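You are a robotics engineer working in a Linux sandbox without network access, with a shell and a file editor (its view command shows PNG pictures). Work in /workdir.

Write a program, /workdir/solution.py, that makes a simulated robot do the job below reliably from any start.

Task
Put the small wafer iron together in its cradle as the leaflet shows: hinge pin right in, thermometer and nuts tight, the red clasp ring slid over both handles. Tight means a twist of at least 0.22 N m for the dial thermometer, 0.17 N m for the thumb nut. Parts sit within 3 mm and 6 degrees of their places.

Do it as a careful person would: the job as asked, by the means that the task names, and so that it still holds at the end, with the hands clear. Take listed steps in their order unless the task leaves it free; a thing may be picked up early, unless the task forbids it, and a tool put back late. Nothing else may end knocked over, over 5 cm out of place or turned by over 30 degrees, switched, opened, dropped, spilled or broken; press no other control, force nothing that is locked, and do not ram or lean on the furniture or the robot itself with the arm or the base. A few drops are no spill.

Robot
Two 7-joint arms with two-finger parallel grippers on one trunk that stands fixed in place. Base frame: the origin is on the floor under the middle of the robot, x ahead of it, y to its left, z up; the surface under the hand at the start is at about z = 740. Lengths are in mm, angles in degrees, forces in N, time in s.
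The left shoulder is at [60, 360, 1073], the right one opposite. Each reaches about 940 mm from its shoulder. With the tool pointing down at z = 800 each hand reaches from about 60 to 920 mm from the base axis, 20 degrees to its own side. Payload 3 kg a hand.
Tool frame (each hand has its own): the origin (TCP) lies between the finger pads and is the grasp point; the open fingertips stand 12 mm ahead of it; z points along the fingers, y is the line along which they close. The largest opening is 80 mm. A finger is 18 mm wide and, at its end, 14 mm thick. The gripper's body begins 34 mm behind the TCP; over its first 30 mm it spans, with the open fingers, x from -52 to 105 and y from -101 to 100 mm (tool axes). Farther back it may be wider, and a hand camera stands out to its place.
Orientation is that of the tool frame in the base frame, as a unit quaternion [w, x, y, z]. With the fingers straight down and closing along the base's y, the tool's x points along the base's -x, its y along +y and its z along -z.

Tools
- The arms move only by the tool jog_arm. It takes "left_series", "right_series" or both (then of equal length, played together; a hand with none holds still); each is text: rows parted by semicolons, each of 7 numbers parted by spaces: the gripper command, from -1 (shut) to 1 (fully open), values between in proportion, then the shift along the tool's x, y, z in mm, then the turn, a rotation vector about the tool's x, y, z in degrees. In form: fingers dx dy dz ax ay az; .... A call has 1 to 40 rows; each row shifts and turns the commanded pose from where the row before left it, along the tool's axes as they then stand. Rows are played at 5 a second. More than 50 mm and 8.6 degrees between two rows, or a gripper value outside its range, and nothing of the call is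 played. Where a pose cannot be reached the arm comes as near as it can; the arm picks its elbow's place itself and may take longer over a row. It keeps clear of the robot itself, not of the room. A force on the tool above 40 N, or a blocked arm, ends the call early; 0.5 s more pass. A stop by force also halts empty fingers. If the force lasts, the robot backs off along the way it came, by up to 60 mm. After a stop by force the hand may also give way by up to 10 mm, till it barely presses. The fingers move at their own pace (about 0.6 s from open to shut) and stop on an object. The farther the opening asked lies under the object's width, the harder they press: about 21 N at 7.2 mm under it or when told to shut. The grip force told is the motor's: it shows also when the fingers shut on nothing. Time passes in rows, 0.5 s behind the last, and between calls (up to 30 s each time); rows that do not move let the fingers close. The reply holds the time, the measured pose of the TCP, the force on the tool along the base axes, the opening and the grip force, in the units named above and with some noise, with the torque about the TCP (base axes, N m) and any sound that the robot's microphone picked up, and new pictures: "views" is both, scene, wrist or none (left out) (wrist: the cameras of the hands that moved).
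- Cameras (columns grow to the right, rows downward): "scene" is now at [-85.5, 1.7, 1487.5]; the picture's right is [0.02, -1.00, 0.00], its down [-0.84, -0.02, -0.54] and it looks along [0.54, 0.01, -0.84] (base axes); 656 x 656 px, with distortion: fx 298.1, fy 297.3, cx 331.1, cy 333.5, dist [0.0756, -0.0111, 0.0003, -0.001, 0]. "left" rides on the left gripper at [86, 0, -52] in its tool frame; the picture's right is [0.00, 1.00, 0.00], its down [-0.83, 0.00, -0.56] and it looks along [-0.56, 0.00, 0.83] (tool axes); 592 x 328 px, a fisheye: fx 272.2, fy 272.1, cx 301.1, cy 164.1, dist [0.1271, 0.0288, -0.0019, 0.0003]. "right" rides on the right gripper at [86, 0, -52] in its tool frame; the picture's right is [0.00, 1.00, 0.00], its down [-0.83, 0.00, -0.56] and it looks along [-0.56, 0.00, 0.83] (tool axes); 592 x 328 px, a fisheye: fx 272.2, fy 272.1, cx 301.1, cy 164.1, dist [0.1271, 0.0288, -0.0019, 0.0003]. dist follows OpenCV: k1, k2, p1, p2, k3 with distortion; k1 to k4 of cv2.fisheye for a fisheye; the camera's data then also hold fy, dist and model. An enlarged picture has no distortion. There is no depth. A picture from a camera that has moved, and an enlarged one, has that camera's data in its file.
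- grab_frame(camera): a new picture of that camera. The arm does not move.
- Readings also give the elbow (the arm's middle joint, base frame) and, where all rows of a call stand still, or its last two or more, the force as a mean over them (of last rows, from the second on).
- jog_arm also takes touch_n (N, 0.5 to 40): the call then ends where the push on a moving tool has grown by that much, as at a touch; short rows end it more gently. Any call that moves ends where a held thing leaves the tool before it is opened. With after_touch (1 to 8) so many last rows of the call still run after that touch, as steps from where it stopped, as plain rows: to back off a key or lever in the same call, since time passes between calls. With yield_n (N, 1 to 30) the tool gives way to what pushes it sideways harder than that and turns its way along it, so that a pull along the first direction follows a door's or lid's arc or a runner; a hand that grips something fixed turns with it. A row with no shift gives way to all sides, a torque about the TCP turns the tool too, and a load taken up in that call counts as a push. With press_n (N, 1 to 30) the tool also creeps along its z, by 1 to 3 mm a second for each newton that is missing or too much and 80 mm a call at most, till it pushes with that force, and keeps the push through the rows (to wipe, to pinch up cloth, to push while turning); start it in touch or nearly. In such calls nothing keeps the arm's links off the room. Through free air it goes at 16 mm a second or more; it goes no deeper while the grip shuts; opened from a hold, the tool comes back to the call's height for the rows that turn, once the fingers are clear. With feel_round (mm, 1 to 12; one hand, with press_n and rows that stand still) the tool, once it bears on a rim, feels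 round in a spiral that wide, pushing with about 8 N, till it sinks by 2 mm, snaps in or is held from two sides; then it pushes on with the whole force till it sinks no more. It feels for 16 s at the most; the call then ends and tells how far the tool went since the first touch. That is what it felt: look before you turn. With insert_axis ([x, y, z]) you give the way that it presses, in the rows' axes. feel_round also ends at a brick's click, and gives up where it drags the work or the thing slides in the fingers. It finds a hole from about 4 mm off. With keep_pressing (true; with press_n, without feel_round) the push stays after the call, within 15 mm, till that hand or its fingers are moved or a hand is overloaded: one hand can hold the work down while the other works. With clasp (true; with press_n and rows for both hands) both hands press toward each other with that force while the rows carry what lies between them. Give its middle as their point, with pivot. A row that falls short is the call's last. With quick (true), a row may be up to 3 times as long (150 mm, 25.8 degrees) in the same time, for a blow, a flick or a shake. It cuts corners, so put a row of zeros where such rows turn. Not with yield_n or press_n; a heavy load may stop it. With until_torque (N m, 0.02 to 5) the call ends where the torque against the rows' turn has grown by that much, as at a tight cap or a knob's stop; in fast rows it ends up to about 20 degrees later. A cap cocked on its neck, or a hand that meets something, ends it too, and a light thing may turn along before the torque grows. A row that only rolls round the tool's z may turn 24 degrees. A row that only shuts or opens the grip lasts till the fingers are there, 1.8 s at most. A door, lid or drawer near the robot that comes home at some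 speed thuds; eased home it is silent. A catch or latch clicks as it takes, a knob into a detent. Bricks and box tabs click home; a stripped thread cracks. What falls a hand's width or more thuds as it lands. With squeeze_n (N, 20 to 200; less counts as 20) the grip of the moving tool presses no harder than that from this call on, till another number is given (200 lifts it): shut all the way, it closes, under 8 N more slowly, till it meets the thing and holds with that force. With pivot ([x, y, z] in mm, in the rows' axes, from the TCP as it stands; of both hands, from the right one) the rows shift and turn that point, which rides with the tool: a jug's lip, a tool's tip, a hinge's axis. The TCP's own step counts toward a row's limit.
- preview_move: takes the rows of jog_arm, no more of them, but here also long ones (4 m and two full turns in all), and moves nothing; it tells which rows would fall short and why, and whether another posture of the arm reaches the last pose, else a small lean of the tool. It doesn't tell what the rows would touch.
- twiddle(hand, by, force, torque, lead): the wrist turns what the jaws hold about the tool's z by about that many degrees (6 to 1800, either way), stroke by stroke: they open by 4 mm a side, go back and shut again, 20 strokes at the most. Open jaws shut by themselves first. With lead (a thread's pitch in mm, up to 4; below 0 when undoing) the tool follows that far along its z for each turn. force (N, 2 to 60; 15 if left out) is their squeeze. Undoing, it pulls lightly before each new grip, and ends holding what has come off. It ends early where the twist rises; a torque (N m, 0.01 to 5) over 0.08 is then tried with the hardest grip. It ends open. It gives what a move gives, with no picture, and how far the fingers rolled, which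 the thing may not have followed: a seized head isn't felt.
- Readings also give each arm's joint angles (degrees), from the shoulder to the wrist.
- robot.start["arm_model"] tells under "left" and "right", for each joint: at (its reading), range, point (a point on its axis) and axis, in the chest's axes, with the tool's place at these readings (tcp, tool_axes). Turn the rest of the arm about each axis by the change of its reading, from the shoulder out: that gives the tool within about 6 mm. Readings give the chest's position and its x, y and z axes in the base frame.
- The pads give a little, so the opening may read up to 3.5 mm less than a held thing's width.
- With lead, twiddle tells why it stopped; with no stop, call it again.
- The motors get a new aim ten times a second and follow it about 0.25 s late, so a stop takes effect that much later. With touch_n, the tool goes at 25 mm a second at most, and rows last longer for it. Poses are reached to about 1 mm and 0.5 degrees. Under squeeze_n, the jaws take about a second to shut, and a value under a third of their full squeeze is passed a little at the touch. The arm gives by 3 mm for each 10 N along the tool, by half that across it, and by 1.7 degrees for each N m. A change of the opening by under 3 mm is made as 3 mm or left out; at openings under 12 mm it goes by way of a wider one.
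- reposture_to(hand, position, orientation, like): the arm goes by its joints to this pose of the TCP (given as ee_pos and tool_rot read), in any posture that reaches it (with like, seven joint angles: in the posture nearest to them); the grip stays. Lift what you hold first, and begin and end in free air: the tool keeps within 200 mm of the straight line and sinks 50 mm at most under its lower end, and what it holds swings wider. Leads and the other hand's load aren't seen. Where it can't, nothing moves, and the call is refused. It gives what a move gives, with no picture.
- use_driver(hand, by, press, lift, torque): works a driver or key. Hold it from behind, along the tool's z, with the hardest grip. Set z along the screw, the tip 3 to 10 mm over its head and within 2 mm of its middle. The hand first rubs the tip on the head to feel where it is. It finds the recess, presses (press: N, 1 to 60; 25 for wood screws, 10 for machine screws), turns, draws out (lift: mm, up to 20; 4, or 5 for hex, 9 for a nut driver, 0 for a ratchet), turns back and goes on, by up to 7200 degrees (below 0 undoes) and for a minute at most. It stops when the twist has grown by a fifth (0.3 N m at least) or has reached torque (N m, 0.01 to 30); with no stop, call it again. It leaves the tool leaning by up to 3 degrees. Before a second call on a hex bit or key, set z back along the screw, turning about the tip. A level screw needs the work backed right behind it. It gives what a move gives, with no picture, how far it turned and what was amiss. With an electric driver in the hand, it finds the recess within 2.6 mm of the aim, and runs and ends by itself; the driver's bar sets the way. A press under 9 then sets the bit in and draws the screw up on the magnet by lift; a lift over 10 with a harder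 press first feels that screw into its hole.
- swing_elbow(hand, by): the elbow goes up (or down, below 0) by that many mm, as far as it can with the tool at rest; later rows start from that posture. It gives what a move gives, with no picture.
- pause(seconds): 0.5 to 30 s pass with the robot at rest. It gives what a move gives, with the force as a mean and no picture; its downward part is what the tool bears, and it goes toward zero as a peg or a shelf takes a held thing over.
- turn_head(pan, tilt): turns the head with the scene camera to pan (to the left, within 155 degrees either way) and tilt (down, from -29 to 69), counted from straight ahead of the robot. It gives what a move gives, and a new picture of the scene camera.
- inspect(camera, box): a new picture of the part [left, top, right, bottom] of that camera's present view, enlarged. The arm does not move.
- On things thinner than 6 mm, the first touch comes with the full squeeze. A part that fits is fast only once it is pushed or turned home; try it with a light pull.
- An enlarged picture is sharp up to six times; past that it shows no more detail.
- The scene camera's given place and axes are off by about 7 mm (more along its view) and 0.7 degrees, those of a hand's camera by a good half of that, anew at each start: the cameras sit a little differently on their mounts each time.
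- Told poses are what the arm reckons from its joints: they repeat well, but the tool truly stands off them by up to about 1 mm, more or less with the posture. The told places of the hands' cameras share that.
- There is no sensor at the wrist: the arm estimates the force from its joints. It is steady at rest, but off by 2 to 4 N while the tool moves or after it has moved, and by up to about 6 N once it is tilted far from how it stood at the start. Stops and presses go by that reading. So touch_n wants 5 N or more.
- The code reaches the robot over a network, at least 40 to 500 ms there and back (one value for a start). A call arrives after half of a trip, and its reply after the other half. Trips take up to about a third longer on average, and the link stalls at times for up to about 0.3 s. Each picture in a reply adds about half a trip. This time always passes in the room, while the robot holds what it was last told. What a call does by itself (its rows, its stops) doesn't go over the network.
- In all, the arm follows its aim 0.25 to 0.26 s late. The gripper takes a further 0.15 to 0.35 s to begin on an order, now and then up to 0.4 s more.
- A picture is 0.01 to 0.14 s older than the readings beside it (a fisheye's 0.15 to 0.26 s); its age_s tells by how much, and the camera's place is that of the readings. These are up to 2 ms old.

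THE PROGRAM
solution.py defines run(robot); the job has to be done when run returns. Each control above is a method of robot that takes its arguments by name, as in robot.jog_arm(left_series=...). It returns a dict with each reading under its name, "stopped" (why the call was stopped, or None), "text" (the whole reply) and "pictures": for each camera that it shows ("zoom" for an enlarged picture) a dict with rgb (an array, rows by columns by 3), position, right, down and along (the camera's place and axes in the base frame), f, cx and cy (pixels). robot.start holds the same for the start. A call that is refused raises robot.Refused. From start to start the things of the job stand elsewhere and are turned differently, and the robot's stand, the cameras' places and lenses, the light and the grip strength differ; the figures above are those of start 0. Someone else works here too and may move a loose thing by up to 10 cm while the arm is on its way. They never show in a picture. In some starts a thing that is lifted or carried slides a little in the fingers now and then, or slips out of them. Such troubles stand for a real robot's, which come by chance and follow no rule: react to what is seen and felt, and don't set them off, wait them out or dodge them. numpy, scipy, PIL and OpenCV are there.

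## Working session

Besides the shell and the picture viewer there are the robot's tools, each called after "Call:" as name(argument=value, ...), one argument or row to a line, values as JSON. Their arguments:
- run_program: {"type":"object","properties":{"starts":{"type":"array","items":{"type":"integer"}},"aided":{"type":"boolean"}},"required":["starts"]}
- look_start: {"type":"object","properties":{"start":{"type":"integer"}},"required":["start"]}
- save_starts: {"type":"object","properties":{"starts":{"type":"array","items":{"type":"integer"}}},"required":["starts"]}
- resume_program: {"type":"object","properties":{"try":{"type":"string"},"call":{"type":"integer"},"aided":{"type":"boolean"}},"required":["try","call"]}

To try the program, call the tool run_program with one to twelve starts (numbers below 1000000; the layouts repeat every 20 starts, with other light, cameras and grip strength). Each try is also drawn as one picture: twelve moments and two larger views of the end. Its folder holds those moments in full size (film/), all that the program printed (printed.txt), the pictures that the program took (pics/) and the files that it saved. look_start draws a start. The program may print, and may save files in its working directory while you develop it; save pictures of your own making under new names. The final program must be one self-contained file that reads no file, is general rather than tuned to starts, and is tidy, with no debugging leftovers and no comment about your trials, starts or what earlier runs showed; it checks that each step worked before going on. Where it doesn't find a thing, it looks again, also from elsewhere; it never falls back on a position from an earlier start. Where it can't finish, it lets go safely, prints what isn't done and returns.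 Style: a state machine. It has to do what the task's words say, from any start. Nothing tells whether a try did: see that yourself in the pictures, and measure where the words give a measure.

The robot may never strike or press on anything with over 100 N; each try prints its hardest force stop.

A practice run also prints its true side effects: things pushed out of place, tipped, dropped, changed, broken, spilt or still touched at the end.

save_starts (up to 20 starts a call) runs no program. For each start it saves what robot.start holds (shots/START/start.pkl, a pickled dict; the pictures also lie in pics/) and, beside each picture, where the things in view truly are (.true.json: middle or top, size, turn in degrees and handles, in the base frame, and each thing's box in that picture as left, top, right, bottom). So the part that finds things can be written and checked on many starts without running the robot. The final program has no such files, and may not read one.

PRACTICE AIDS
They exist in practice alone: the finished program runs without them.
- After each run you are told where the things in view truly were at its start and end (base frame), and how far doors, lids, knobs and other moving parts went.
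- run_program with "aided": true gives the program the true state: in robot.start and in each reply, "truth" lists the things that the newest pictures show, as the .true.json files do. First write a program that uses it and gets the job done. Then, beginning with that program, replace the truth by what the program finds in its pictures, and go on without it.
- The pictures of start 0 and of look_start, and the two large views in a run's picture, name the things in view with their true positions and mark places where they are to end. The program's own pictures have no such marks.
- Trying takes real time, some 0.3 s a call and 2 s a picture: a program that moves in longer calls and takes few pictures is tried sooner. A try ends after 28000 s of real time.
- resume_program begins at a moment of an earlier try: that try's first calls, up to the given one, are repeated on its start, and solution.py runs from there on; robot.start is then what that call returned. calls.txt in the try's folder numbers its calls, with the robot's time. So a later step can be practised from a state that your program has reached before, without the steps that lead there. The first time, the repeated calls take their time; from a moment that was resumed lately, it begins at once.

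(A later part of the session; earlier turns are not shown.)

```bash
cd /workdir && sed -n 231,545p src/80_job.py
```

```text
            sights = [(70, 300, 0, 460), (0, 220, 65, 260), (0, 220, -65, 260), (end, 160, 40, 130),
                      (end, 160, -40, 130)]
            views = [self.look_from(apply(iron, (x, 0, 10)), *how) for x, *how in sights]
            arm.mount, arm.focus, iron, match = fit_camera([view for view in views if view], iron)
            if match < 0.55:
                raise Trouble(f'the {arm.side} camera does not agree with the iron')
        self.use(None)
        self.head.align(seen, iron)
        self.bench = Bench(frame(iron[:3, 3], iron[:3, 0], UP), shifted(bench.leaflet, (iron - seen)[:3, 3]))
        return self.survey

    def survey(self):
        """Finds the loose things anew: with the head, and with the hands where the head misses some."""
        bench = self.bench
        self.use(None)
        bench.things = []
        centre = bench.bases[LOWER][:3, 3]
        for aside in (-90, -420, 240):
            bench.take_stock(self.head.look(centre + (-70, aside, -20), 620))
        turn = (0, 60, -60)[self.setbacks[self.step] % 3]
        for ahead, aside in [(70, -170), (70, 130), *itertools.product((-200, 0, 130), (-420, -200, 0, 220))]:
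            if not bench.missing():
                break
            point = centre + (ahead, aside, -20)
            self.use(self.nearest_arm(point))
            self.look_round(point, turn, point[None])
        return self.choose

    # ------------------------------------------------------------ states: one part

    def choose(self):
        """Picks what to do next."""
        bench = self.bench
        self.step = bench.next_step()
        if self.step is None:
            return self.finish
        if self.step.shaken:
            return self.review
        if self.step.part is RING and not bench.square:
            return self.line_up
        if not bench.loose(self.step.part):
            raise Trouble(f'the {self.step.part.name} is not in sight')
        self.thing = max(bench.loose(self.step.part), key=lambda thing: thing.trust)
        self.step, self.thing = next((errand for errand in bench.hemmed_in(self.arms) if self.setbacks[errand[0]] < 3),
                                     (self.step, self.thing))
        plan = self.plan_to_seat(self.thing.pose)
        self.use(plan.arm if plan else self.nearest_arm(self.thing.pose[:3, 3]))
        return self.measure

    def measure(self):
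        """Finds the part among its neighbours, and then from two sides just how it lies."""
        part, bench = self.step.part, self.bench
        was = part.middle(self.thing.pose)
        self.look_round(was, 0, apply(self.thing.pose, part.cloud[::12]))
        self.thing = max(bench.loose(part), key=lambda thing: thing.trust - norm(part.middle(thing.pose) - was) / 400)
        point, target = part.middle(self.thing.pose), apply(self.thing.pose, part.cloud[::12])
        distance, span = 150 + part.radius, 50 + 2.4 * part.radius
        first = self.look_from(point, distance, -35, span, target)
        views = [view for view in (first, self.look_from(point, distance, 35, span, target, first)) if view]
        T, match = examine(part, views, self.thing.pose, bench.solids())
        bench.forget(self.thing)
        if match < 0.35:
            raise Trouble(f'the {part.name} is not where it was')
        T = steadied(part, T)
        level = min((TABLE, TABLE + BOARD_HEIGHT), key=lambda level: abs(level - part.foot(T)))
        self.thing = Thing(part, raised(T, max(0, level - part.foot(T))), 1.0)
        bench.note(self.thing)
        self.spot = None
        self.plan = (self.step is bench.next_step() and self.plan_to_seat(self.thing.pose)) or self.plan_to_table()
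        if self.plan.arm is self.arm:
            return self.grasp
        self.use(self.plan.arm)
        return self.measure

    def grasp(self):
        """Takes a last look from close by, takes the part and lifts it clear."""
        arm, part, plan, bench, T = self.arm, self.step.part, self.plan, self.bench, self.thing.pose
        arm.opening = plan.opening
        self.travel(plan.take @ APPROACH)
        view, screens = arm.look(part.middle(T), 40 + 2.4 * part.radius), self.hand() + bench.solids()
        if len((screens + part.edges.at(T)).visible(view.eye)) > 0.3 * len(part.edges.at(T).visible(view.eye)):
            T, match = refine(part, [view], T, [2, 2, 0.2, 0, 0, 0 if part.round else 1], 4, screens)
            if match < 0.4:
                raise Trouble(f'the {part.name} has been moved')
        take = T @ inv(self.thing.pose) @ plan.take
        arm.move(take @ APPROACH, take @ pose((0, 0, -32)))
        if arm.feel(take, 8, 2.5) > 2:
            raise Trouble(f'something is in the way of the {part.name}')
        arm.set_opening(0)
        if abs(arm.width - plan.hold.width + 0.5) > 3:
            raise Trouble(f'the fingers missed the {part.name}')
        bench.forget(self.thing)
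        goal = bench.seat(self.step) if self.spot is None else self.spot
        centred = shifted(inv(take) @ T, apply(inv(arm.tcp), take[:3, 3]) * (1, 0, 1))
        self.held = min((centred @ twin for twin in part.twins),
                        key=lambda held: norm(rotation_of(inv(goal) @ plan.put @ held)))
        if self.is_entering(T):
            return self.push
        shift = way_out(apply(T, part.cloud), bench.cloud())
        self.plan = plan._replace(take=shifted(take, shift))
        arm.move(raised(take, 2), raised(self.plan.take, 2), raised(self.plan.take, 25), step=6)
        return self.carry if self.spot is None else self.set_down

    def set_down(self):
        """Lays the part on the table: at the spot chosen for it, or back where it came from."""
        arm, part = self.arm, self.step.part
        tool = self.plan.take if self.spot is None else self.spot @ inv(self.held)
        self.travel(raised(tool, 25))
        arm.feel(raised(tool, -3), 6)
        self.bench.note(Thing(part, arm.tcp @ self.held, 1.0))
        self.release()
        self.setbacks[self.step] += 1
        return self.choose if self.setbacks[self.step] < PATIENCE else self.finish

    def carry(self):
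        """Brings the part before its seat and looks just where both are."""
        arm, step, bench = self.arm, self.step, self.bench
        self.travel(self.lookout())
        self.gauge()
        point = step.part.middle(bench.seat(step))
        if not self.sight(step.base, arm.look(point, min(300, 90 + 2 * step.part.radius)), point, self.hand()):
            raise Trouble(f'the seat of the {step.part.name} is not in sight')
        hover = self.short_of_seat(step.run_up)
        arm.move(placed(hover, (*hover[:2, 3], max(hover[2, 3], arm.aim[2, 3]))), hover,
                 self.short_of_seat(step.run_up - 3), step=12)
        arm.settle(self.short_of_seat(step.run_up - 3), bench.entry(step))
        return self.push

    def push(self):
        """Feels the part home, or down to its thread. Where it catches on a rim, it is pushed more firmly, and
        then the hand feels round for the way in."""
        arm, step = self.arm, self.step
        entry = self.bench.entry(step)
        for force, spiral in ((step.push, 0), (20, 0), (step.push, 2.5)):
            if spiral:
                arm.play([arm.aim] * 5, press_n=12, feel_round=spiral, insert_axis=(entry @ arm.aim[:3, :3]).tolist())
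            arm.feel(shifted(arm.aim, (self.way_to_go(arm.aim @ self.held)[0] + 10) * entry), force)
            short = self.way_to_go(arm.tcp @ self.held)[0] - step.thread
            if short < 3.5:
                break
        else:
            raise Trouble(f'the {step.part.name} stuck {short:.0f} mm short')
        if step.torque or step.slides:
            for other in self.bench.steps:
                other.shaken = other.done and other.slides
        if step.torque:
            return self.tighten
        self.release()
        return self.check

    def tighten(self):
        """Screws the part down with the hand on its axis, until the wrist feels more than the twist asked for.
        Where the fingers slip before that, it is tried with less to spare."""
        arm, step = self.arm, self.step
        T = arm.tcp @ self.held
        turns = max(0, self.way_to_go(T)[0]) + 1.5
        hold = min(HOLDS[step.part], key=lambda hold: hold.price)
        centred = hand_pose(step.part.middle(T) + (hold.tool[2, 3] - step.part.centre[2]) * UP, yaw_and_swing(arm.aim)[0])
        self.held, self.bench.square = None, False
        if norm((centred - arm.tcp)[:3, 3]) > 1.2 or angle_between(arm.tcp[:3, 2], -UP) > 1.5:
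            arm.set_opening(hold.width + 8)
            arm.move(centred, step=4, turn=3)
        for spare in (1.3, 1.15, 1.03):
            stopped = None
            while turns > 0.1 and not stopped:
                rolled, stopped = arm.screw(turns, spare * step.torque)
                turns -= max(rolled, 0.2)
            if stopped:
                step.tight = 'twist' in stopped
                break
            turns = 0.2
        self.release()
        return self.check

    def review(self):
        """Goes to look at a part that may have slid out of its seat."""
        self.use(self.nearest_arm(self.bench.seat(self.step)[:3, 3]))
        self.step.done = False
        return self.check

    def check(self):
        """Looks whether the part sits right. One that is on its way in, but not home, is taken again."""
        step, part, bench = self.step, self.step.part, self.bench
        seat = bench.seat(step)
        point, span, match = part.middle(seat), min(400, 60 + 2.4 * part.radius), 0
        view = self.arm.look(point, span) if norm(self.arm.tcp[:3, 3] - point) < 130 else None
        for turn in (-60, 60, 0):
            if view:
                T, match = self.locate(view)
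            if match > 0.5:
                break
            view = self.look_from(point, 150 + part.radius, turn, span, apply(seat, part.cloud[::12]))
        else:
            raise Trouble(f'the {part.name} is not in its place')
        short, aside = self.way_to_go(T)
        turned = norm(rotation_of(inv(bench.seat(step)) @ T))
        allowed, step.shaken = 1.2 if step.shaken else 2.0, False
        if step.tight and abs(short) < allowed and aside < 2.5 and turned < 5:
            step.done = True
            if part is PLATE:
                bench.bases[PLATE] = frame((*T[:2, 3], seat[2, 3]), T[:3, 0], UP)
            return self.choose
        self.setbacks[step] += 0.5
        self.thing, self.spot, step.tight = Thing(part, steadied(part, T), 1.0), None, not step.torque
        plan = self.plan_to_seat(self.thing.pose)
        if plan is None or self.setbacks[step] > PATIENCE:
            raise Trouble(f'the {part.name} does not go home')
        self.use(plan.arm)
        self.plan = plan._replace(put=plan.take)
        return self.grasp

    def line_up(self):
        """Pinches the ends of the handles, so that one lies over the other and the ring can pass."""
        bench = self.bench
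        cloud = bench.cloud()
        cloud = cloud[norm(cloud - apply(bench.bases[LOWER], (256, 0, 12)), axis=1) > 26]
        options = [(stance(arm, LOWER, bench.bases[LOWER], hold, 46, cloud), arm, hold)
                   for arm in self.arms for hold in HOLDS[LOWER]]
        options = [(found[0] + hold.price, arm, hold) for found, arm, hold in options if found]
        if not options:
            raise Trouble('no hand can reach the ends of the handles')
        price, arm, hold = min(options, key=lambda option: option[0])
        self.use(arm)
        self.plan, arm.opening = Plan(price, arm, hold, None, 46, None), 46
        self.travel(bench.bases[LOWER] @ hold.tool @ APPROACH)
        tips = self.sight_tips()
        pinch = bench.bases[LOWER] @ hold.tool
        arm.move(pinch @ APPROACH)
        if arm.feel(pinch, 8, 2.5) > 2:
            raise Trouble('something is in the way at the ends of the handles')
        arm.set_opening(0)
        lined_up = abs(arm.width - hold.width) < 2.5
        self.release()
        if not lined_up or self.sight_tips() > max(2.5, tips / 2):
            raise Trouble('the handles do not line up')
        bench.square = True
        return self.choose

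    def sight_tips(self):
        """How far the end of one handle is off to the side of the other."""
        bases = self.bench.bases
        point = apply(bases[LOWER], (245, 0, 12))
        view = self.arm.look(point, 120)
        for base in (PLATE, LOWER):
            self.sight(base, view, point, self.hand())
        return abs(apply(inv(bases[LOWER]) @ bases[PLATE], (250, 0, 0))[1])

    # ------------------------------------------------------------ states: setbacks and the end

    def after(self, state, trouble):
        """The state that follows one that failed."""
        print(f'{state.__name__}: {trouble}')
        self.failed = state
        self.setbacks[self.step] += 1
        if state == self.finish:
            return None
        return self.recover if self.setbacks[self.step] < PATIENCE else self.finish

    def recover(self):
        """Gets the hand clear. With the part still in it, it tries again; else it looks where the part is."""
        arm, step = self.arm, self.step
        for each in self.arms:
            each.rest()
        if self.failed in (self.find_iron, self.calibrate):
            self.use(None)
            return self.find_iron
        if self.held is not None and arm.width > self.plan.hold.width - 5:
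            short, aside = self.way_to_go(arm.tcp @ self.held)
            if short < step.run_up and aside < 12:
                arm.move(shifted(arm.aim, (short - step.run_up) * self.bench.entry(step)), step=4)
            return self.carry if self.spot is None and self.setbacks[step] % 3 < 2 else self.set_down
        if self.failed in (self.choose, self.survey, self.search) or arm is None:
            return self.survey
        if self.failed == self.line_up:
            self.release()
            return self.choose
        at_seat = self.failed in (self.push, self.tighten)
        if self.held is not None:
            self.thing = Thing(step.part, arm.tcp @ self.held, 0)
        if self.failed not in (self.measure, self.check):
            self.release()
        return self.check if at_seat else self.search

    def search(self):
        """Looks for the part round the place where it was last."""
        bench, part = self.bench, self.step.part
        last = bench.seat(self.step) if self.failed == self.check else self.thing.pose
        point = np.r_[part.middle(last)[:2], TABLE]
        for turn in (0, 70, -70):
            self.look_round(point, turn)
            if part not in bench.missing():
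                return self.choose
        raise Trouble(f'the {part.name} is lost')

    def finish(self):
        """Lays down what is still in the hand, takes the hands clear and tells what is not done."""
        if self.held is not None:
            with contextlib.suppress(Trouble, self.robot.Refused):
                self.spot = None
                self.set_down()
        steps = self.bench.steps if self.bench else leaflet_steps()
        undone = [step.part.name for step in steps if not step.done]
        print('Not done: ' + ', '.join(undone) if undone else 'The wafer iron is put together.')
        self.use(None)
        return None


def run(robot):
    job = Job(robot)
    state = job.find_iron
    while state:
        try:
            state = state()
        except (Trouble, robot.Refused) as trouble:
            state = job.after(state, trouble)
```

```bash
cd /workdir && cat dev/log.py dev/ofl.py dev/p1.py dev/build.sh dev/resume.sh dev/lg.sh dev/around.sh; ls runs
```

```text
import pickle, time, traceback, os
np.set_printoptions(precision=2,suppress=True,linewidth=200)
LOGF=open('log.txt','a'); NV=[0]; JOB=[None]; KEEP={}; MS=[]; LASTV=[None]
def log(*a):
    print(*a,file=LOGF); LOGF.flush()
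def pp(T): return f'{T[:3,3].round(1)} r{rotation_of(T).round(1)}'
_View=View.__init__
def _vi(self,picture,camera,wood,tool=None,focus=1.0):
    _View(self,picture,camera,wood,tool,focus); NV[0]+=1; self.n=NV[0]; LASTV[0]=self
    with open('views.pkl','ab') as f: pickle.dump(dict(n=self.n,png=cv2.imencode('.jpg',self.rgb[...,::-1],[1,97,cv2.IMWRITE_JPEG_SAMPLING_FACTOR,cv2.IMWRITE_JPEG_SAMPLING_FACTOR_444])[1],f=picture['f'],cx=picture['cx'],cy=picture['cy'],camera=camera,wood=wood,tool=tool,focus=focus),f)
View.__init__=_vi
_adjust=adjust; QUIET=[0]
def adjust(part,views,to_camera,spread,reach,screens=0):
    x,m=_adjust(part,views,to_camera,spread,reach,screens); MS.append(m)
    if not QUIET[0]:
        log('    fit',part.name,[v.n for v in views],np.round(x[:13],2),round(m,2))
        with open('fits.pkl','ab') as f:
            for v in views: pickle.dump((v.n,part.name,m,v.outline(screens+part.edges,to_camera(x,v))[1].astype(np.float32),v.camera@to_camera(x,v)),f)
    return x,m
_tr=track
def track(part,view,guess,last,screens):
    QUIET[0]=1; t=time.process_time(); T,m=_tr(part,view,guess,last,screens); QUIET[0]=0; views=[view]
    log('    track',part.name,[v.n for v in views],(T-guess)[:3,3],rotation_of(T@inv(guess)),round(m,2),f'{time.process_time()-t:.1f}s')
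    with open('fits.pkl','ab') as f:
        for v in views: pickle.dump((v.n,'T'+part.name,m,v.outline(screens.unseen()+part.edges.at(T),inv(v.camera))[1].astype(np.float32),T),f)
    return T,m
_ts=Bench.take_stock
def _take(self,view,hand=()):
    QUIET[0]=1; t=time.process_time(); _ts(self,view,hand); QUIET[0]=0
    log('    stock',view.n,f'{time.process_time()-t:.1f}s',' '.join(f'{t.part.name}({t.part.middle(t.pose)[0]:.0f},{t.part.middle(t.pose)[1]:.0f} {t.trust:.2f})' for t in self.things))
Bench.take_stock=_take
_pm=Job.best_plan
def _bp(self,*a,**k):
    t=time.process_time(); p=_pm(self,*a,**k)
    f=lambda T:f'{T[:3,3].round(0)} yaw {yaw_and_swing(T)[0]:.0f} sw {yaw_and_swing(T)[1][:2].round(0)}'
    log('    plan',self.step.part.name,f'{time.process_time()-t:.1f}s',p and f'{p.arm.side} {p.price:.1f} open {p.opening} take {f(p.take)} put {f(p.put)}')
    return p
Job.best_plan=_bp
_rf=refine; BATCH=[None]
def refine(part,views,guess,spread,reach=5.0,screens=None):
    if BATCH[0] is None or QUIET[0]: return _rf(part,views,guess,spread,reach,screens)
    if part not in PARTS.values(): return _rf(part,views,guess,spread,reach,screens)
    QUIET[0]=1; T,m=_rf(part,views,guess,spread,reach,screens); QUIET[0]=0
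    BATCH[0].append((m,T,part,views,screens)); return T,m
def batched(f):
    def g(self,*a):
        BATCH[0]=[]
        try: return f(self,*a)
        finally:
            B,BATCH[0]=BATCH[0],None
            if B:
                m,T,part,views,screens=max(B,key=lambda b:b[0])
                extra=np.round(self.way_to_go(T),1) if f.__name__=='locate' else ''
                log('    best',part.name,[v.n for v in views],part.middle(T).round(1),'z',T[:3,2].round(2),round(m,2),'of',np.round(sorted(b[0] for b in B)[::-1][1:4],2),extra)
                with open('fits.pkl','ab') as o:
                    for v in views: pickle.dump((v.n,part.name,m,v.outline(screens.unseen()+part.edges.at(T),inv(v.camera))[1].astype(np.float32),T),o)
    g.__name__=f.__name__; return g
_g=Job.gauge
def gauge(self):
    h=self.held; QUIET[0]=1
    try: _g(self)
    finally: QUIET[0]=0
    P=self.step.part; log('    gauge',P.name,[NV[0]],(P.middle(self.held)-P.middle(h)).round(1),rotation_of(self.held@inv(h)).round(1),round(max(MS[-30:]),2))
    v=LASTV[0]
    with open('fits.pkl','ab') as o: pickle.dump((v.n,P.name,max(MS[-30:]),v.outline(sum(fingers(v.tool,self.arm.width)).unseen()+P.edges.at(v.tool@self.held),inv(v.camera))[1].astype(np.float32),v.tool@self.held),o)
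Job.gauge=gauge
Job.measure=batched(Job.measure); Job.locate=batched(Job.locate)
class Spy:
    def __init__(s,r): s.r=r; s.start=r.start; s.Refused=r.Refused; s.n=0
    def __getattr__(s,name):
        def call(**k):
            s.n+=1; r=getattr(s.r,name)(**k)
            s.last=r
            if name in('twiddle','reposture_to'):
                log(f'  #{s.n} t={r["clock"]:.0f}',name,k,'|',extra(r))
            return r
        return call
VERBOSE=True
def extra(r): return ' | '.join(l for l in r['text'].split('\n') if not l.startswith(('clock','left_','right_','chest','head','left joints','right joints')))[:600]
_play=Arm.play
def _pl(self,poses,**o):
    st=_play(self,poses,**o); r=self.robot.last; g=poses[-1]
    if o or st or VERBOSE:
        log(f'  #{self.robot.n} t={r["clock"]:.0f} {self.side[0]} n{len(poses)}',*([o] if o else []),self.tcp[:3,3],'err',self.tcp[:3,3]-g[:3,3],rotation_of(self.tcp@inv(g)).round(1),'F',self.force,'T',self.torque,'w',self.width,r[self.side+'_finger_force'],extra(r))
    return st
Arm.play=_pl
MAXTROUBLE=5
def drive(job,state,until=None):
    while state:
        log(f'== {state.__name__} {job.step.part.name if job.step else ""} (call {job.robot.n})')
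        if until and until(job,state): return state
        t=time.process_time()
        try: state=state()
        except (Trouble,job.robot.Refused) as e:
            log('!! trouble',e); print(f'[{job.robot.n}]',end=' '); state=job.after(state,e)
        snap(job,state)
        if max(job.setbacks.values(),default=0)>MAXTROUBLE: print('dev stop',job.robot.n); return None
PARTS={p.name:p for p in (LOWER,PLATE,PIN,COVER,DIAL,SPACER,GRIP,NUT,RING,BOARD,LEAFLET)}
import io, base64, zlib
def snap(job,state):
    os.makedirs('snap',exist_ok=True)
    if state is None: return
    class P(pickle.Pickler):
        def persistent_id(s,o):
            if isinstance(o,Part): return ('part',o.name)
            if isinstance(o,Spy): return ('robot',)
            if getattr(o,'__self__',None) is job: return ('state',o.__name__)
            if isinstance(o,np.ndarray) and o.dtype==np.uint8 and o.ndim==3: return ('img',o.shape)
            if isinstance(o,type) and o.__name__ in globals() and globals()[o.__name__] is o: return ('cls',o.__name__)
        def reducer_override(s,o):
            if isinstance(o,tuple) and hasattr(o,'_fields'): return (type(o),tuple(o))
            return NotImplemented
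    b=io.BytesIO()
    try: P(b).dump((job.__dict__,state.__name__,NV[0],job.robot.n))
    except Exception as e: log('snap failed',repr(e)); return
    os.path.exists(f'snap/{job.robot.n}.pkl') or open(f'snap/{job.robot.n}.pkl','wb').write(b.getvalue())
def unsnap(text,robot):
    class U(pickle.Unpickler):
        def persistent_load(s,k):
            return PARTS[k[1]] if k[0]=='part' else getattr(job,k[1]) if k[0]=='state' else robot if k[0]=='robot' else np.zeros(k[1],np.uint8) if k[0]=='img' else globals()[k[1]]
    job=Job.__new__(Job)
    d,name,NV[0],robot.n=U(io.BytesIO(zlib.decompress(base64.b64decode(text)))).load()
    job.__dict__.update(d)
    return job,getattr(job,name)
RESUME=None; HOOK=None
def run(robot):
    if RESUME: job,state=unsnap(RESUME,Spy(robot))
    else: job=Job(Spy(robot)); state=job.find_iron
    try:
        if HOOK: state=HOOK(job,state)
        drive(job,state)
    except Exception: log(traceback.format_exc()); print(traceback.format_exc()[-600:])
# offline helpers on logged runs
import sys,pickle,cv2,numpy as np,time
sys.path.insert(0,'/workdir/dev')
from sol import *
import vw
np.set_printoptions(precision=2,suppress=True,linewidth=200)
PARTS={p.name:p for p in (LOWER,PLATE,PIN,COVER,DIAL,SPACER,GRIP,NUT,RING,BOARD,LEAFLET)}
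def pp(T): return f'{T[:3,3].round(1)} r{rotation_of(T).round(1)}'
_c={}
def view(t,n):
    if t not in _c: _c[t]=vw.load(t)
    v=_c[t][0][n]
    w=View(dict(rgb=cv2.imdecode(v['png'],1)[...,::-1].copy(),f=v['f'],cx=v['cx'],cy=v['cy']),v['camera'],v['wood'],v['tool'],v['focus']); w.n=n; w.raw=v
    return w
def fitpose(t,n,name):
    view(t,n); return [f[4] for f in _c[t][1] if f[0]==n and f[1]==name][-1]
class Dummy: n=0
def job_at(t,call):
    import sol
    class U(pickle.Unpickler):
        def persistent_load(s,k):
            return PARTS[k[1]] if k[0]=='part' else k[1] if k[0]=='state' else Dummy() if k[0]=='robot' else np.zeros(k[1],np.uint8) if k[0]=='img' else getattr(sol,k[1])
    d,name,_,_=U(open(f'/workdir/runs/{t}/snap/{call}.pkl','rb')).load()
    job=Job.__new__(Job); job.__dict__.update(d); return job
def show(v,items,size=520,crop=1.0,raw=False):
    fits=[(v.n,f'{part.name}{i}',m,v.outline((scr.unseen() if scr else 0)+part.edges.at(T),inv(v.camera))[1],None) for i,(part,T,m,scr) in enumerate(items)]
    return vw.tile(v.raw,fits,size,raw,crop)
import sys,json; sys.path.insert(0,'/workdir/dev')
from ofl import *
NAMES={'upper baking plate':PLATE,'hinge pin':PIN,'clasp ring':RING,'heat spacer':SPACER,'thumb nut':NUT,'iron parts board':BOARD,'heat cover':COVER,'handle grip':GRIP,'dial thermometer':DIAL}
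def truth_job(s):
    T=json.load(open(f'/workdir/shots/{s}/pics/000_scene.true.json'))['things']
    class R: start=pickle.load(open(f'/workdir/shots/{s}/start.pkl','rb'))
    job=Job(R); g={t['name']:t for t in T}
    c=g['small iron lower half']['centre']; iron=pose((c[0],c[1]+81,TABLE+CRADLE_HEIGHT),(0,0,-90))
    l=g.get('leaflet',dict(centre=[c[0]+240,c[1],0],yaw=-90)); L=pose((0,0,0),(0,0,l['yaw']+90)); L=placed(L,np.r_[l['centre'][:2],TABLE]-L[:3,0]*96)
    job.bench=b=Bench(iron,L)
    for t in T:
        p=NAMES.get(t['name'])
        if not p: continue
        R0=pose(turn=(0,0,t['yaw']))
        if p is PLATE: R0=R0
        if p is PIN: R0=pose(turn=(0,0,t['yaw']+90))@p.rests[0]
        if p is RING: R0=R0@(p.rests[1] if t['tilt']<45 else p.rests[0])
        P=p.lying(R0,np.r_[t['centre'][:2],max(740,t['foot_top_z'][0])])
        if p in(NUT,SPACER) and t['tilt']>5:
            B=[x for x in T if x['name']=='iron parts board'][0]; BT=pose((*B['centre'][:2],740),(0,0,B['yaw']))
            q=apply(inv(BT),t['centre']); k=np.argmax(abs(q[:2])-BOARD.high[:2]); out=BT[:3,k]*np.sign(q[k])
            P=pose(turn=np.cross(UP,out)*t['tilt']); P=shifted(P,np.array(t['centre'])-p.middle(P))
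        b.things.append(Thing(p,steadied(p,P) if p is not BOARD else P,1.0))
    for a in job.arms: a.aim=a.tcp=a.home
    return job
if __name__=='__main__':
  for s in map(int,sys.argv[1:]):
    job=truth_job(s); b=job.bench; out=[]
    for step in b.steps:
        t0=time.time()
        while True:
            e=next(b.hemmed_in(job.arms),None)
            if not e: break
            job.step,job.thing=e; p=job.plan_to_table(); b.forget(job.thing); b.things.append(Thing(e[0].part,job.spot,1))
            out.append(f'EARLY {e[0].part.name} {p.arm.side[0]}{p.price:.0f} sw{yaw_and_swing(p.take)[1][1]:.0f} yaw{yaw_and_swing(p.take)[0]:.0f}->{job.spot[:2,3].round()}')
        job.step=step
        if not b.loose(step.part): out.append(f'{step.part.name}:UNSEEN'); step.done=True; continue
        job.thing=th=b.loose(step.part)[0]; tag=''
        p=job.plan_to_seat(th.pose)
        if not p:
            try: p=job.plan_to_table(); tag='RELAY'
            except Trouble: tag='NONE'
        b.forget(th)
        if p:
            sh=way_out(apply(th.pose,step.part.cloud),b.cloud())
            if norm(sh): tag+=f'out{sh[:2].round()}'
        out.append(f'{step.part.name.split()[-1][:5]}:{p.arm.side[0] if p else ""}{p.price if p else 0:.0f}{tag}'+(f'({time.time()-t0:.0f}s)' if time.time()-t0>4 else ''))
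        if step.part is RING:
            cloud=b.cloud(); cloud=cloud[norm(cloud-apply(b.bases[LOWER],(256,0,12)),axis=1)>26]
            out.append(str([(a.side[0],round(f[0]+h.price,1)) for a in job.arms for h in HOLDS[LOWER] for f in [stance(a,LOWER,b.bases[LOWER],h,46,cloud)] if f]).replace('np.float64',''))
        step.done=True
    print(s,*out,flush=True)
#!/bin/bash
# usage: build.sh [extra files appended]
cd /workdir; cat src/*.py > solution.py; for f in "$@"; do echo >> solution.py; cat dev/$f >> solution.py; done
cat src/*.py > dev/sol.py
python3 -c "import ast;ast.parse(open('/workdir/solution.py').read())"
#!/bin/bash
# usage: resume.sh TRY CALL [extra dev files]
cd /workdir; t=$1; c=$2; shift; shift
python3 -c "
import zlib,base64
open('dev/_resume.py','w').write('RESUME=%r\n'%base64.b64encode(zlib.compress(open('runs/$t/snap/$c.pkl','rb').read())).decode())"
dev/build.sh log.py _resume.py "$@"
#!/bin/bash
# compact log
grep -v -E "^  #[0-9]+ t=[0-9]+ [lr] n[0-9]+ \[.*[0-9] $" /workdir/runs/$1/log.txt | sed -E 's/ +/ /g; s/\[ /[/g; s/ \]/]/g; s/ \((left|right) hand\)//; s/the force on the tool changed by as much as was asked.*/TOUCH/; s/; the commanded pose is now the measured one//; s/ T \[[^]]*\]//' | cut -c1-${2:-230}
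#!/bin/bash
# around.sh TRY fromcall tocall [width]
/workdir/dev/lg.sh $1 ${4:-170} | awk -v a=$2 -v b=$3 '/^== /{match($0,/call [0-9]+/); c=substr($0,RSTART+5,RLENGTH-5)+0} c>=a && c<=b' | grep -v -E "^ (stock|fit (lower|upper))" | sed -E 's/\{.touch_n.: ([0-9.]+)\}/T\1/; s/ \(call ([0-9]+)\)/ @\1/; s/stopped in row [0-9]+: //'
002_start0
003_start0
004_start0
005_start0
006_start0
007_start16
008_start22
008_start26
008_start28
008_start31
008_start34
008_start35
009_start20
009_start35
010_start20
010_start35
011_start20
012_start20
013_start20
014_start20
015_start20
016_start20
016_start27
017_start20
018_start20
019_start20
020_start20
021_start20
022_start20
023_start20
024_start20
024_start21
025_start21
026_start22
026_start23
026_start24
026_start25
027_start22
028_start23
029_start40
029_start41
029_start42
029_start43
029_start44
029_start45
029_start46
029_start47
029_start48
029_start49
029_start50
029_start51
```

```bash
cd /workdir && dev/build.sh && dev/lg.sh 029_start40 200 | grep -n -E "track|^==|trouble|best|twiddle" | sed -n 60,200p
```

```text
111:== measure spacer (call 145)
114: best spacer [52, 53] [476.4 -65.5 744.9] z [-0.01 -0.02 1.] 0.83 of [0.83 0.83 0.83] 
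115:== grasp spacer (call 151)
118:== carry spacer (call 157)
120: track upper plate [56] [1.43 0.9 0.06] [-0.02 -0. 2.09] 0.82 0.2s
122:== push spacer (call 161)
124:== check spacer (call 164)
125: track upper plate [57] [-2.28 -0.48 -0.01] [-0. 0. 0.96] 0.87 0.2s
127: best spacer [57] [599.4 -70. 793.6] z [-0. -0.01 1.] 0.73 of [0.73 0.73 0.72] [0.9 0.4]
128:== choose spacer (call 165)
130:== measure spacer (call 165)
133: best spacer [59, 60] [363.8 -47.6 745.1] z [-0. -0. 1.] 0.81 of [0.81 0.81 0.81] 
134:== grasp spacer (call 171)
137:== carry spacer (call 177)
139: track upper plate [63] [0.13 0.61 -0.08] [0.02 0.01 0.06] 0.87 0.2s
141:== push spacer (call 186)
143:== check spacer (call 189)
144: track upper plate [64] [-0.22 0.38 -0.09] [0.03 -0. 0.03] 0.93 0.2s
146: best spacer [64] [601.6 -129.5 794.4] z [-0.01 -0. 1.] 0.67 of [0.66 0.66 0.66] [1.9 0.5]
147:== choose spacer (call 190)
149:== measure handle grip (call 190)
152: best handle grip [66, 67] [588.2 -387. 746.2] z [-0. -0. 1.] 0.86 of [0.86] 
153:== grasp handle grip (call 196)
156:== carry handle grip (call 202)
158: track upper plate [70] [0.12 0.33 0.03] [-0.01 -0. 0.14] 0.66 0.2s
160:== push handle grip (call 207)
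162:== check handle grip (call 210)
163: track upper plate [71] [-0.35 -1.09 -0.22] [-0.04 0. 0.01] 0.53 0.2s
165: best handle grip [71] [601.3 -98.9 804.3] z [0.01 -0.01 1.] 0.85 of [0.85 0.84 0.59] [0.3 0.9]
166:== choose handle grip (call 211)
168:== measure thumb nut (call 211)
171: best thumb nut [73, 74] [413.8 -398.4 745.4] z [-0.01 -0. 1.] 0.92 of [0.92 0.92 0.91] 
172:== grasp thumb nut (call 217)
175:== carry thumb nut (call 223)
177: track upper plate [77] [1.05 0.09 0.05] [-0.03 0. -0.15] 0.7 0.2s
179:== push thumb nut (call 228)
182:== tighten thumb nut (call 230)
183: #231 t=648 twiddle {'hand': 'right', 'by': 1693, 'lead': 1.0, 'torque': 0.22100000000000003} | fingers rolled: 1080.0 | strokes: 7
184: #232 t=696 twiddle {'hand': 'right', 'by': 613, 'lead': 1.0, 'torque': 0.22100000000000003} | fingers rolled: 613.0 | strokes: 5
185: #233 t=704 twiddle {'hand': 'right', 'by': 72, 'lead': 1.0, 'torque': 0.1955} | fingers rolled: 72.0 | strokes: 2
186: #234 t=717 twiddle {'hand': 'right', 'by': 72, 'lead': 1.0, 'torque': 0.1751} | fingers rolled: 72.0 | strokes: 2
187:== check thumb nut (call 236)
188: track upper plate [78] [-0.95 -0.1 0.13] [-0.06 -0. -0.87] 0.68 0.2s
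190: best thumb nut [78] [596.7 -69.1 819.2] z [-0.03 0. 1.] 0.84 of [0.8 0.73 0.26] [1.7 0.5]
192:== grasp thumb nut (call 237)
195:== push thumb nut (call 242)
197:== tighten thumb nut (call 243)
198: #244 t=817 twiddle {'hand': 'right', 'by': 1117, 'lead': 1.0, 'torque': 0.22100000000000003} | fingers rolled: 1002.0 | strokes: 9 | stopped: the twist at the wrist rose to the torque asked for
199:== check thumb nut (call 246)
200: track upper plate [80] [-2.3 -0.2 0.04] [-0.02 0.02 -0.7] 0.67 0.2s
202: best thumb nut [80] [595.4 -68.6 814.3] z [-0.02 0. 1.] 0.6 of [0.57 0.3 0.3] [-3.2 2.4]
204:== grasp thumb nut (call 247)
207:== carry thumb nut (call 253)
209: track upper plate [83] [-5.31 -0.98 -0.] [0.01 -0. -1.61] 0.29 0.2s
210:!! trouble the seat of the thumb nut is not in sight
211:== recover thumb nut (call 256)
212:== set_down thumb nut (call 258)
214:== choose thumb nut (call 262)
215:== review hinge pin (call 262)
216:== check hinge pin (call 263)
217: track lower half [84] [2.14 -0.32 0.] [-0. 0.01 0.72] 0.5 0.1s
219: best hinge pin [84] [584.7 168.1 784.4] z [1. -0. 0.] 0.89 of [0.89 0.84 0.44] [0.9 0.5]
220:== choose hinge pin (call 265)
222:== measure thumb nut (call 266)
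226: best thumb nut [86, 87] [594.4 -71.3 817.9] z [0. -0.01 1.] 0.88 of [0.88 0.88 0.88] 
227:== grasp thumb nut (call 272)
230:== set_down thumb nut (call 278)
232:!! trouble the right arm did not get through: stopped in row 7: the held thing left the tool
233:== recover thumb nut (call 279)
234:== search thumb nut (call 283)
238:!! trouble the thumb nut is lost
239:== recover thumb nut (call 289)
240:== survey thumb nut (call 291)
246:== choose thumb nut (call 300)
248:== measure thumb nut (call 300)
251: best thumb nut [98, 99] [457.3 -249.4 753.7] z [-0.01 0.01 1.] 0.93 of [0.93 0.93 0.93] 
252:== grasp thumb nut (call 306)
255:== carry thumb nut (call 312)
257: track upper plate [102] [-6.72 -1.08 0.1] [-0.03 -0.01 -2.03] 0.46 0.2s
259:== push thumb nut (call 318)
264:== tighten thumb nut (call 322)
265: #323 t=1047 twiddle {'hand': 'left', 'by': 1800, 'lead': 1.0, 'torque': 0.22100000000000003} | fingers rolled: 1070.0 | strokes: 7
266: #324 t=1107 twiddle {'hand': 'left', 'by': 1800, 'lead': 1.0, 'torque': 0.22100000000000003} | fingers rolled: 900.0 | strokes: 6
267: #325 t=1166 twiddle {'hand': 'left', 'by': 1800, 'lead': 1.0, 'torque': 0.22100000000000003} | fingers rolled: 900.0 | strokes: 6
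268: #326 t=1226 twiddle {'hand': 'left', 'by': 944, 'lead': 1.0, 'torque': 0.22100000000000003} | fingers rolled: 900.0 | strokes: 6
269: #327 t=1239 twiddle {'hand': 'left', 'by': 44, 'lead': 1.0, 'torque': 0.22100000000000003} | fingers rolled: 44.0 | strokes: 1
270: #328 t=1259 twiddle {'hand': 'left', 'by': 72, 'lead': 1.0, 'torque': 0.1955} | fingers rolled: 72.0 | strokes: 2
271: #329 t=1273 twiddle {'hand': 'left', 'by': 72, 'lead': 1.0, 'torque': 0.1751} | fingers rolled: 72.0 | strokes: 2
272:== check thumb nut (call 331)
273: track upper plate [103] [3.44 1.92 -0.01] [-0. -0.01 0.11] 0.47 0.3s
275: best thumb nut [103] [583.3 -68.3 828.3] z [0.03 0.02 1.] 0.78 of [0.73 0.65 0.38] [10.7 1.5]
277:== grasp thumb nut (call 332)
280:== push thumb nut (call 337)
283:== tighten thumb nut (call 339)
284: #340 t=1352 twiddle {'hand': 'left', 'by': 1800, 'lead': 1.0, 'torque': 0.22100000000000003} | fingers rolled: 1070.0 | strokes: 7
285: #341 t=1412 twiddle {'hand': 'left', 'by': 1800, 'lead': 1.0, 'torque': 0.22100000000000003} | fingers rolled: 900.0 | strokes: 6
286: #342 t=1471 twiddle {'hand': 'left', 'by': 1800, 'lead': 1.0, 'torque': 0.22100000000000003} | fingers rolled: 900.0 | strokes: 6
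287: #343 t=1531 twiddle {'hand': 'left', 'by': 1279, 'lead': 1.0, 'torque': 0.22100000000000003} | fingers rolled: 900.0 | strokes: 6
288: #344 t=1567 twiddle {'hand': 'left', 'by': 379, 'lead': 1.0, 'torque': 0.22100000000000003} | fingers rolled: 379.0 | strokes: 4
289: #345 t=1575 twiddle {'hand': 'left', 'by': 72, 'lead': 1.0, 'torque': 0.1955} | fingers rolled: 72.0 | strokes: 2
290: #346 t=1582 twiddle {'hand': 'left', 'by': 72, 'lead': 1.0, 'torque': 0.1751} | fingers rolled: 72.0 | strokes: 2
291:== check thumb nut (call 348)
292: track upper plate [105] [1.61 -1.74 -0.03] [-0.01 0. -0.59] 0.6 0.3s
294: best thumb nut [105] [584.2 -69.2 829.9] z [-0. -0.01 1.] 0.93 of [0.93 0.91 0.91] [12.3 1.1]
296:== grasp thumb nut (call 349)
299:== carry thumb nut (call 355)
301: track upper plate [108] [-0.13 1.42 -0.03] [0. 0.01 -0.1] 0.64 0.2s
303:== push thumb nut (call 364)
306:== tighten thumb nut (call 366)
307: #367 t=1676 twiddle {'hand': 'left', 'by': 1800, 'lead': 1.0, 'torque': 0.22100000000000003} | fingers rolled: 1070.0 | strokes: 7
308: #368 t=1736 twiddle {'hand': 'left', 'by': 1800, 'lead': 1.0, 'torque': 0.22100000000000003} | fingers rolled: 890.0 | strokes: 6
309: #369 t=1796 twiddle {'hand': 'left', 'by': 1800, 'lead': 1.0, 'torque': 0.22100000000000003} | fingers rolled: 900.0 | strokes: 6
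310: #370 t=1856 twiddle {'hand': 'left', 'by': 1032, 'lead': 1.0, 'torque': 0.22100000000000003} | fingers rolled: 900.0 | strokes: 6
311: #371 t=1878 twiddle {'hand': 'left', 'by': 132, 'lead': 1.0, 'torque': 0.22100000000000003} | fingers rolled: 132.0 | strokes: 3
312: #372 t=1892 twiddle {'hand': 'left', 'by': 72, 'lead': 1.0, 'torque': 0.1955} | fingers rolled: 72.0 | strokes: 2
313: #373 t=1905 twiddle {'hand': 'left', 'by': 72, 'lead': 1.0, 'torque': 0.1751} | fingers rolled: 72.0 | strokes: 2
314:== check thumb nut (call 375)
315: track upper plate [109] [0.56 -1.54 -0.] [0. -0.01 -0.01] 0.47 0.3s
317: best thumb nut [109] [584.6 -69.1 830.1] z [-0. -0.01 1.] 0.95 of [0.95 0.94 0.94] [12.5 1.1]
319:== grasp thumb nut (call 376)
322:== push thumb nut (call 381)
325:== tighten thumb nut (call 383)
326: #384 t=1986 twiddle {'hand': 'left', 'by': 1800, 'lead': 1.0, 'torque': 0.22100000000000003} | fingers rolled: 1070.0 | strokes: 7
327: #385 t=2046 twiddle {'hand': 'left', 'by': 1800, 'lead': 1.0, 'torque': 0.22100000000000003} | fingers rolled: 900.0 | strokes: 6
328: #386 t=2106 twiddle {'hand': 'left', 'by': 1712, 'lead': 1.0, 'torque': 0.22100000000000003} | fingers rolled: 900.0 | strokes: 6
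329: #387 t=2164 twiddle {'hand': 'left', 'by': 812, 'lead': 1.0, 'torque': 0.22100000000000003} | fingers rolled: 812.0 | strokes: 6
330: #388 t=2172 twiddle {'hand': 'left', 'by': 72, 'lead': 1.0, 'torque': 0.1955} | fingers rolled: 72.0 | strokes: 2
331: #389 t=2192 twiddle {'hand': 'left', 'by': 72, 'lead': 1.0, 'torque': 0.1751} | fingers rolled: 72.0 | strokes: 2
332:== check thumb nut (call 391)
333: track upper plate [111] [-0.05 1.1 -0.06] [0. -0.01 -0.3] 0.77 0.3s
335: best thumb nut [111] [585.1 -69.7 830.8] z [-0.01 0. 1.] 0.94 of [0.94 0.94 0.61] [13.3 1.]
337:== grasp thumb nut (call 392)
340:== push thumb nut (call 397)
343:== tighten thumb nut (call 399)
344: #400 t=2272 twiddle {'hand': 'left', 'by': 1800, 'lead': 1.0, 'torque': 0.22100000000000003} | fingers rolled: 1070.0 | strokes: 7
345: #401 t=2331 twiddle {'hand': 'left', 'by': 1800, 'lead': 1.0, 'torque': 0.22100000000000003} | fingers rolled: 900.0 | strokes: 6
346: #402 t=2391 twiddle {'hand': 'left', 'by': 1800, 'lead': 1.0, 'torque': 0.22100000000000003} | fingers rolled: 900.0 | strokes: 6
347: #403 t=2450 twiddle {'hand': 'left', 'by': 986, 'lead': 1.0, 'torque': 0.22100000000000003} | fingers rolled: 900.0 | strokes: 6
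348: #404 t=2470 twiddle {'hand': 'left', 'by': 86, 'lead': 1.0, 'torque': 0.22100000000000003} | fingers rolled: 86.0 | strokes: 2
349: #405 t=2484 twiddle {'hand': 'left', 'by': 72, 'lead': 1.0, 'torque': 0.1955} | fingers rolled: 72.0 | strokes: 2
350: #406 t=2498 twiddle {'hand': 'left', 'by': 72, 'lead': 1.0, 'torque': 0.1751} | fingers rolled: 72.0 | strokes: 2
```

```bash
cd /workdir && dev/lg.sh 029_start42 200 | grep -n -E "track|^==|trouble|best|twiddle" | head -80; ls runs/029_start42/snap | sort -n | tr '\n' ' '; cat dev/m7.py | head -40
```

```text
1:== find_iron (call 0)
4:== calibrate (call 5)
8:== survey (call 28)
12:== choose (call 31)
14:== measure upper plate (call 31)
17: best upper plate [18, 19] [402.3 94.5 765.7] z [0. 0. 1.] 0.77 of [0.77] 
18:== grasp upper plate (call 37)
21:== carry upper plate (call 43)
23: track lower half [22] [0.23 0.41 -0.27] [0.01 -0.01 -0.03] 0.76 0.1s
25:== push upper plate (call 47)
27:== check upper plate (call 50)
28: track lower half [23] [-0.42 0.27 -0.1] [-0.01 -0. -0.07] 0.65 0.2s
30: best upper plate [23] [593.4 -57.3 800.] z [0. -0. 1.] 0.8 of [0.8 0.79 0.79] [-0.6 1.5]
31:== choose upper plate (call 51)
33:== measure hinge pin (call 51)
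36: best hinge pin [25, 26] [411.9 -225.6 755.6] z [1. 0.03 0.01] 0.8 of [0.8] 
37:== grasp hinge pin (call 57)
39:!! trouble the hinge pin has been moved
40:== recover hinge pin (call 59)
41:== search hinge pin (call 63)
43:== choose hinge pin (call 65)
45:== measure hinge pin (call 65)
48: best hinge pin [30, 31] [374.6 -276.2 754.] z [0.8 0.59 -0.09] 0.77 of [0.77] 
49:== grasp hinge pin (call 71)
52:== carry hinge pin (call 77)
54: track lower half [34] [0.58 -1.14 -0.01] [-0.02 0.02 1.38] 0.57 0.1s
56:== push hinge pin (call 82)
58:== check hinge pin (call 86)
59: track lower half [35] [-0.41 -1.42 -0.01] [-0. 0. 0.38] 0.39 0.1s
60: best hinge pin [35] [588. 119.8 784.1] z [1. 0.04 0.] 0.57 of [0.31 0.31 0.28] [-4.1 2.1]
62:!! trouble the hinge pin does not go home
63:== recover hinge pin (call 87)
64:== search hinge pin (call 89)
68:== choose hinge pin (call 95)
70:== measure hinge pin (call 95)
72: best hinge pin [40, 41] [570.8 73. 744.8] z [0.31 -0.94 -0.13] 0.34 of [0.26] 
73:!! trouble the hinge pin is not where it was
74:== recover hinge pin (call 101)
75:== search hinge pin (call 103)
79:== choose hinge pin (call 109)
81:== measure hinge pin (call 109)
83: best hinge pin [46, 47] [581.7 85.3 754.9] z [0.44 -0.9 0.01] 0.33 of [0.32] 
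84:!! trouble the hinge pin is not where it was
85:== recover hinge pin (call 115)
86:== search hinge pin (call 117)
90:== choose hinge pin (call 123)
92:== measure hinge pin (call 123)
94: best hinge pin [52, 53] [576.1 82.4 745.8] z [0.55 -0.82 -0.11] 0.22 of [0.21] 
95:!! trouble the hinge pin is not where it was
5.pkl 28.pkl 31.pkl 37.pkl 43.pkl 47.pkl 50.pkl 51.pkl 57.pkl 59.pkl 63.pkl 65.pkl 71.pkl 77.pkl 82.pkl 86.pkl 87.pkl 89.pkl 95.pkl 101.pkl 103.pkl 109.pkl 115.pkl 117.pkl 123.pkl 129.pkl from ofl import *
def cov(r,z0,z1,foot):
    sheet, hub = lathe([(r, z0), (r, z1)], 5), lathe([(16.1, 8.4), (16.1, 20.8)], 2.5)
    mouth = lathe([(16.2, foot), (16.2, 22.4)], 2.5, creases=[1]).bare() + rim(11.45, 22.4, count=32)
    return Part('heat cover', [(sheet, 'pale'), (hub, 'pale')], sheet + hub.unseen() + mouth,hull=[circle(16, 0, 24)], twins=spins(15))
S=(('026_start24',(57,58)),('026_start24',(46,)),('026_start23',(32,33)),('026_start22',(32,33)),('026_start22',(35,)),('026_start22',(42,)),('026_start22',(45,)),('026_start25',(38,39)))
for a in ((67.8,2.5,4,8.4),(68.1,2.5,4,8.4),(68.4,2.5,4,8.4),(68.1,3.5,5,8.4),(68.4,1,2.5,8.4),(68.1,1.5,4,8.4)):
    P=cov(*a); s=str(a)
    for t,ns in S:
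        vs=[view(t,n) for n in ns]; T=fitpose(t,ns[0],'heat cover')
        T,m=refine(P,vs,T,[3,3,3,2,2,0],3); T,m=refine(P,vs,T,[3,3,3,2,2,0],1.9)
        s+=f' | {m:.2f} z{T[2,3]:.1f} t{angle_between(T[:3,2],UP):.1f}'
    print(s)
```

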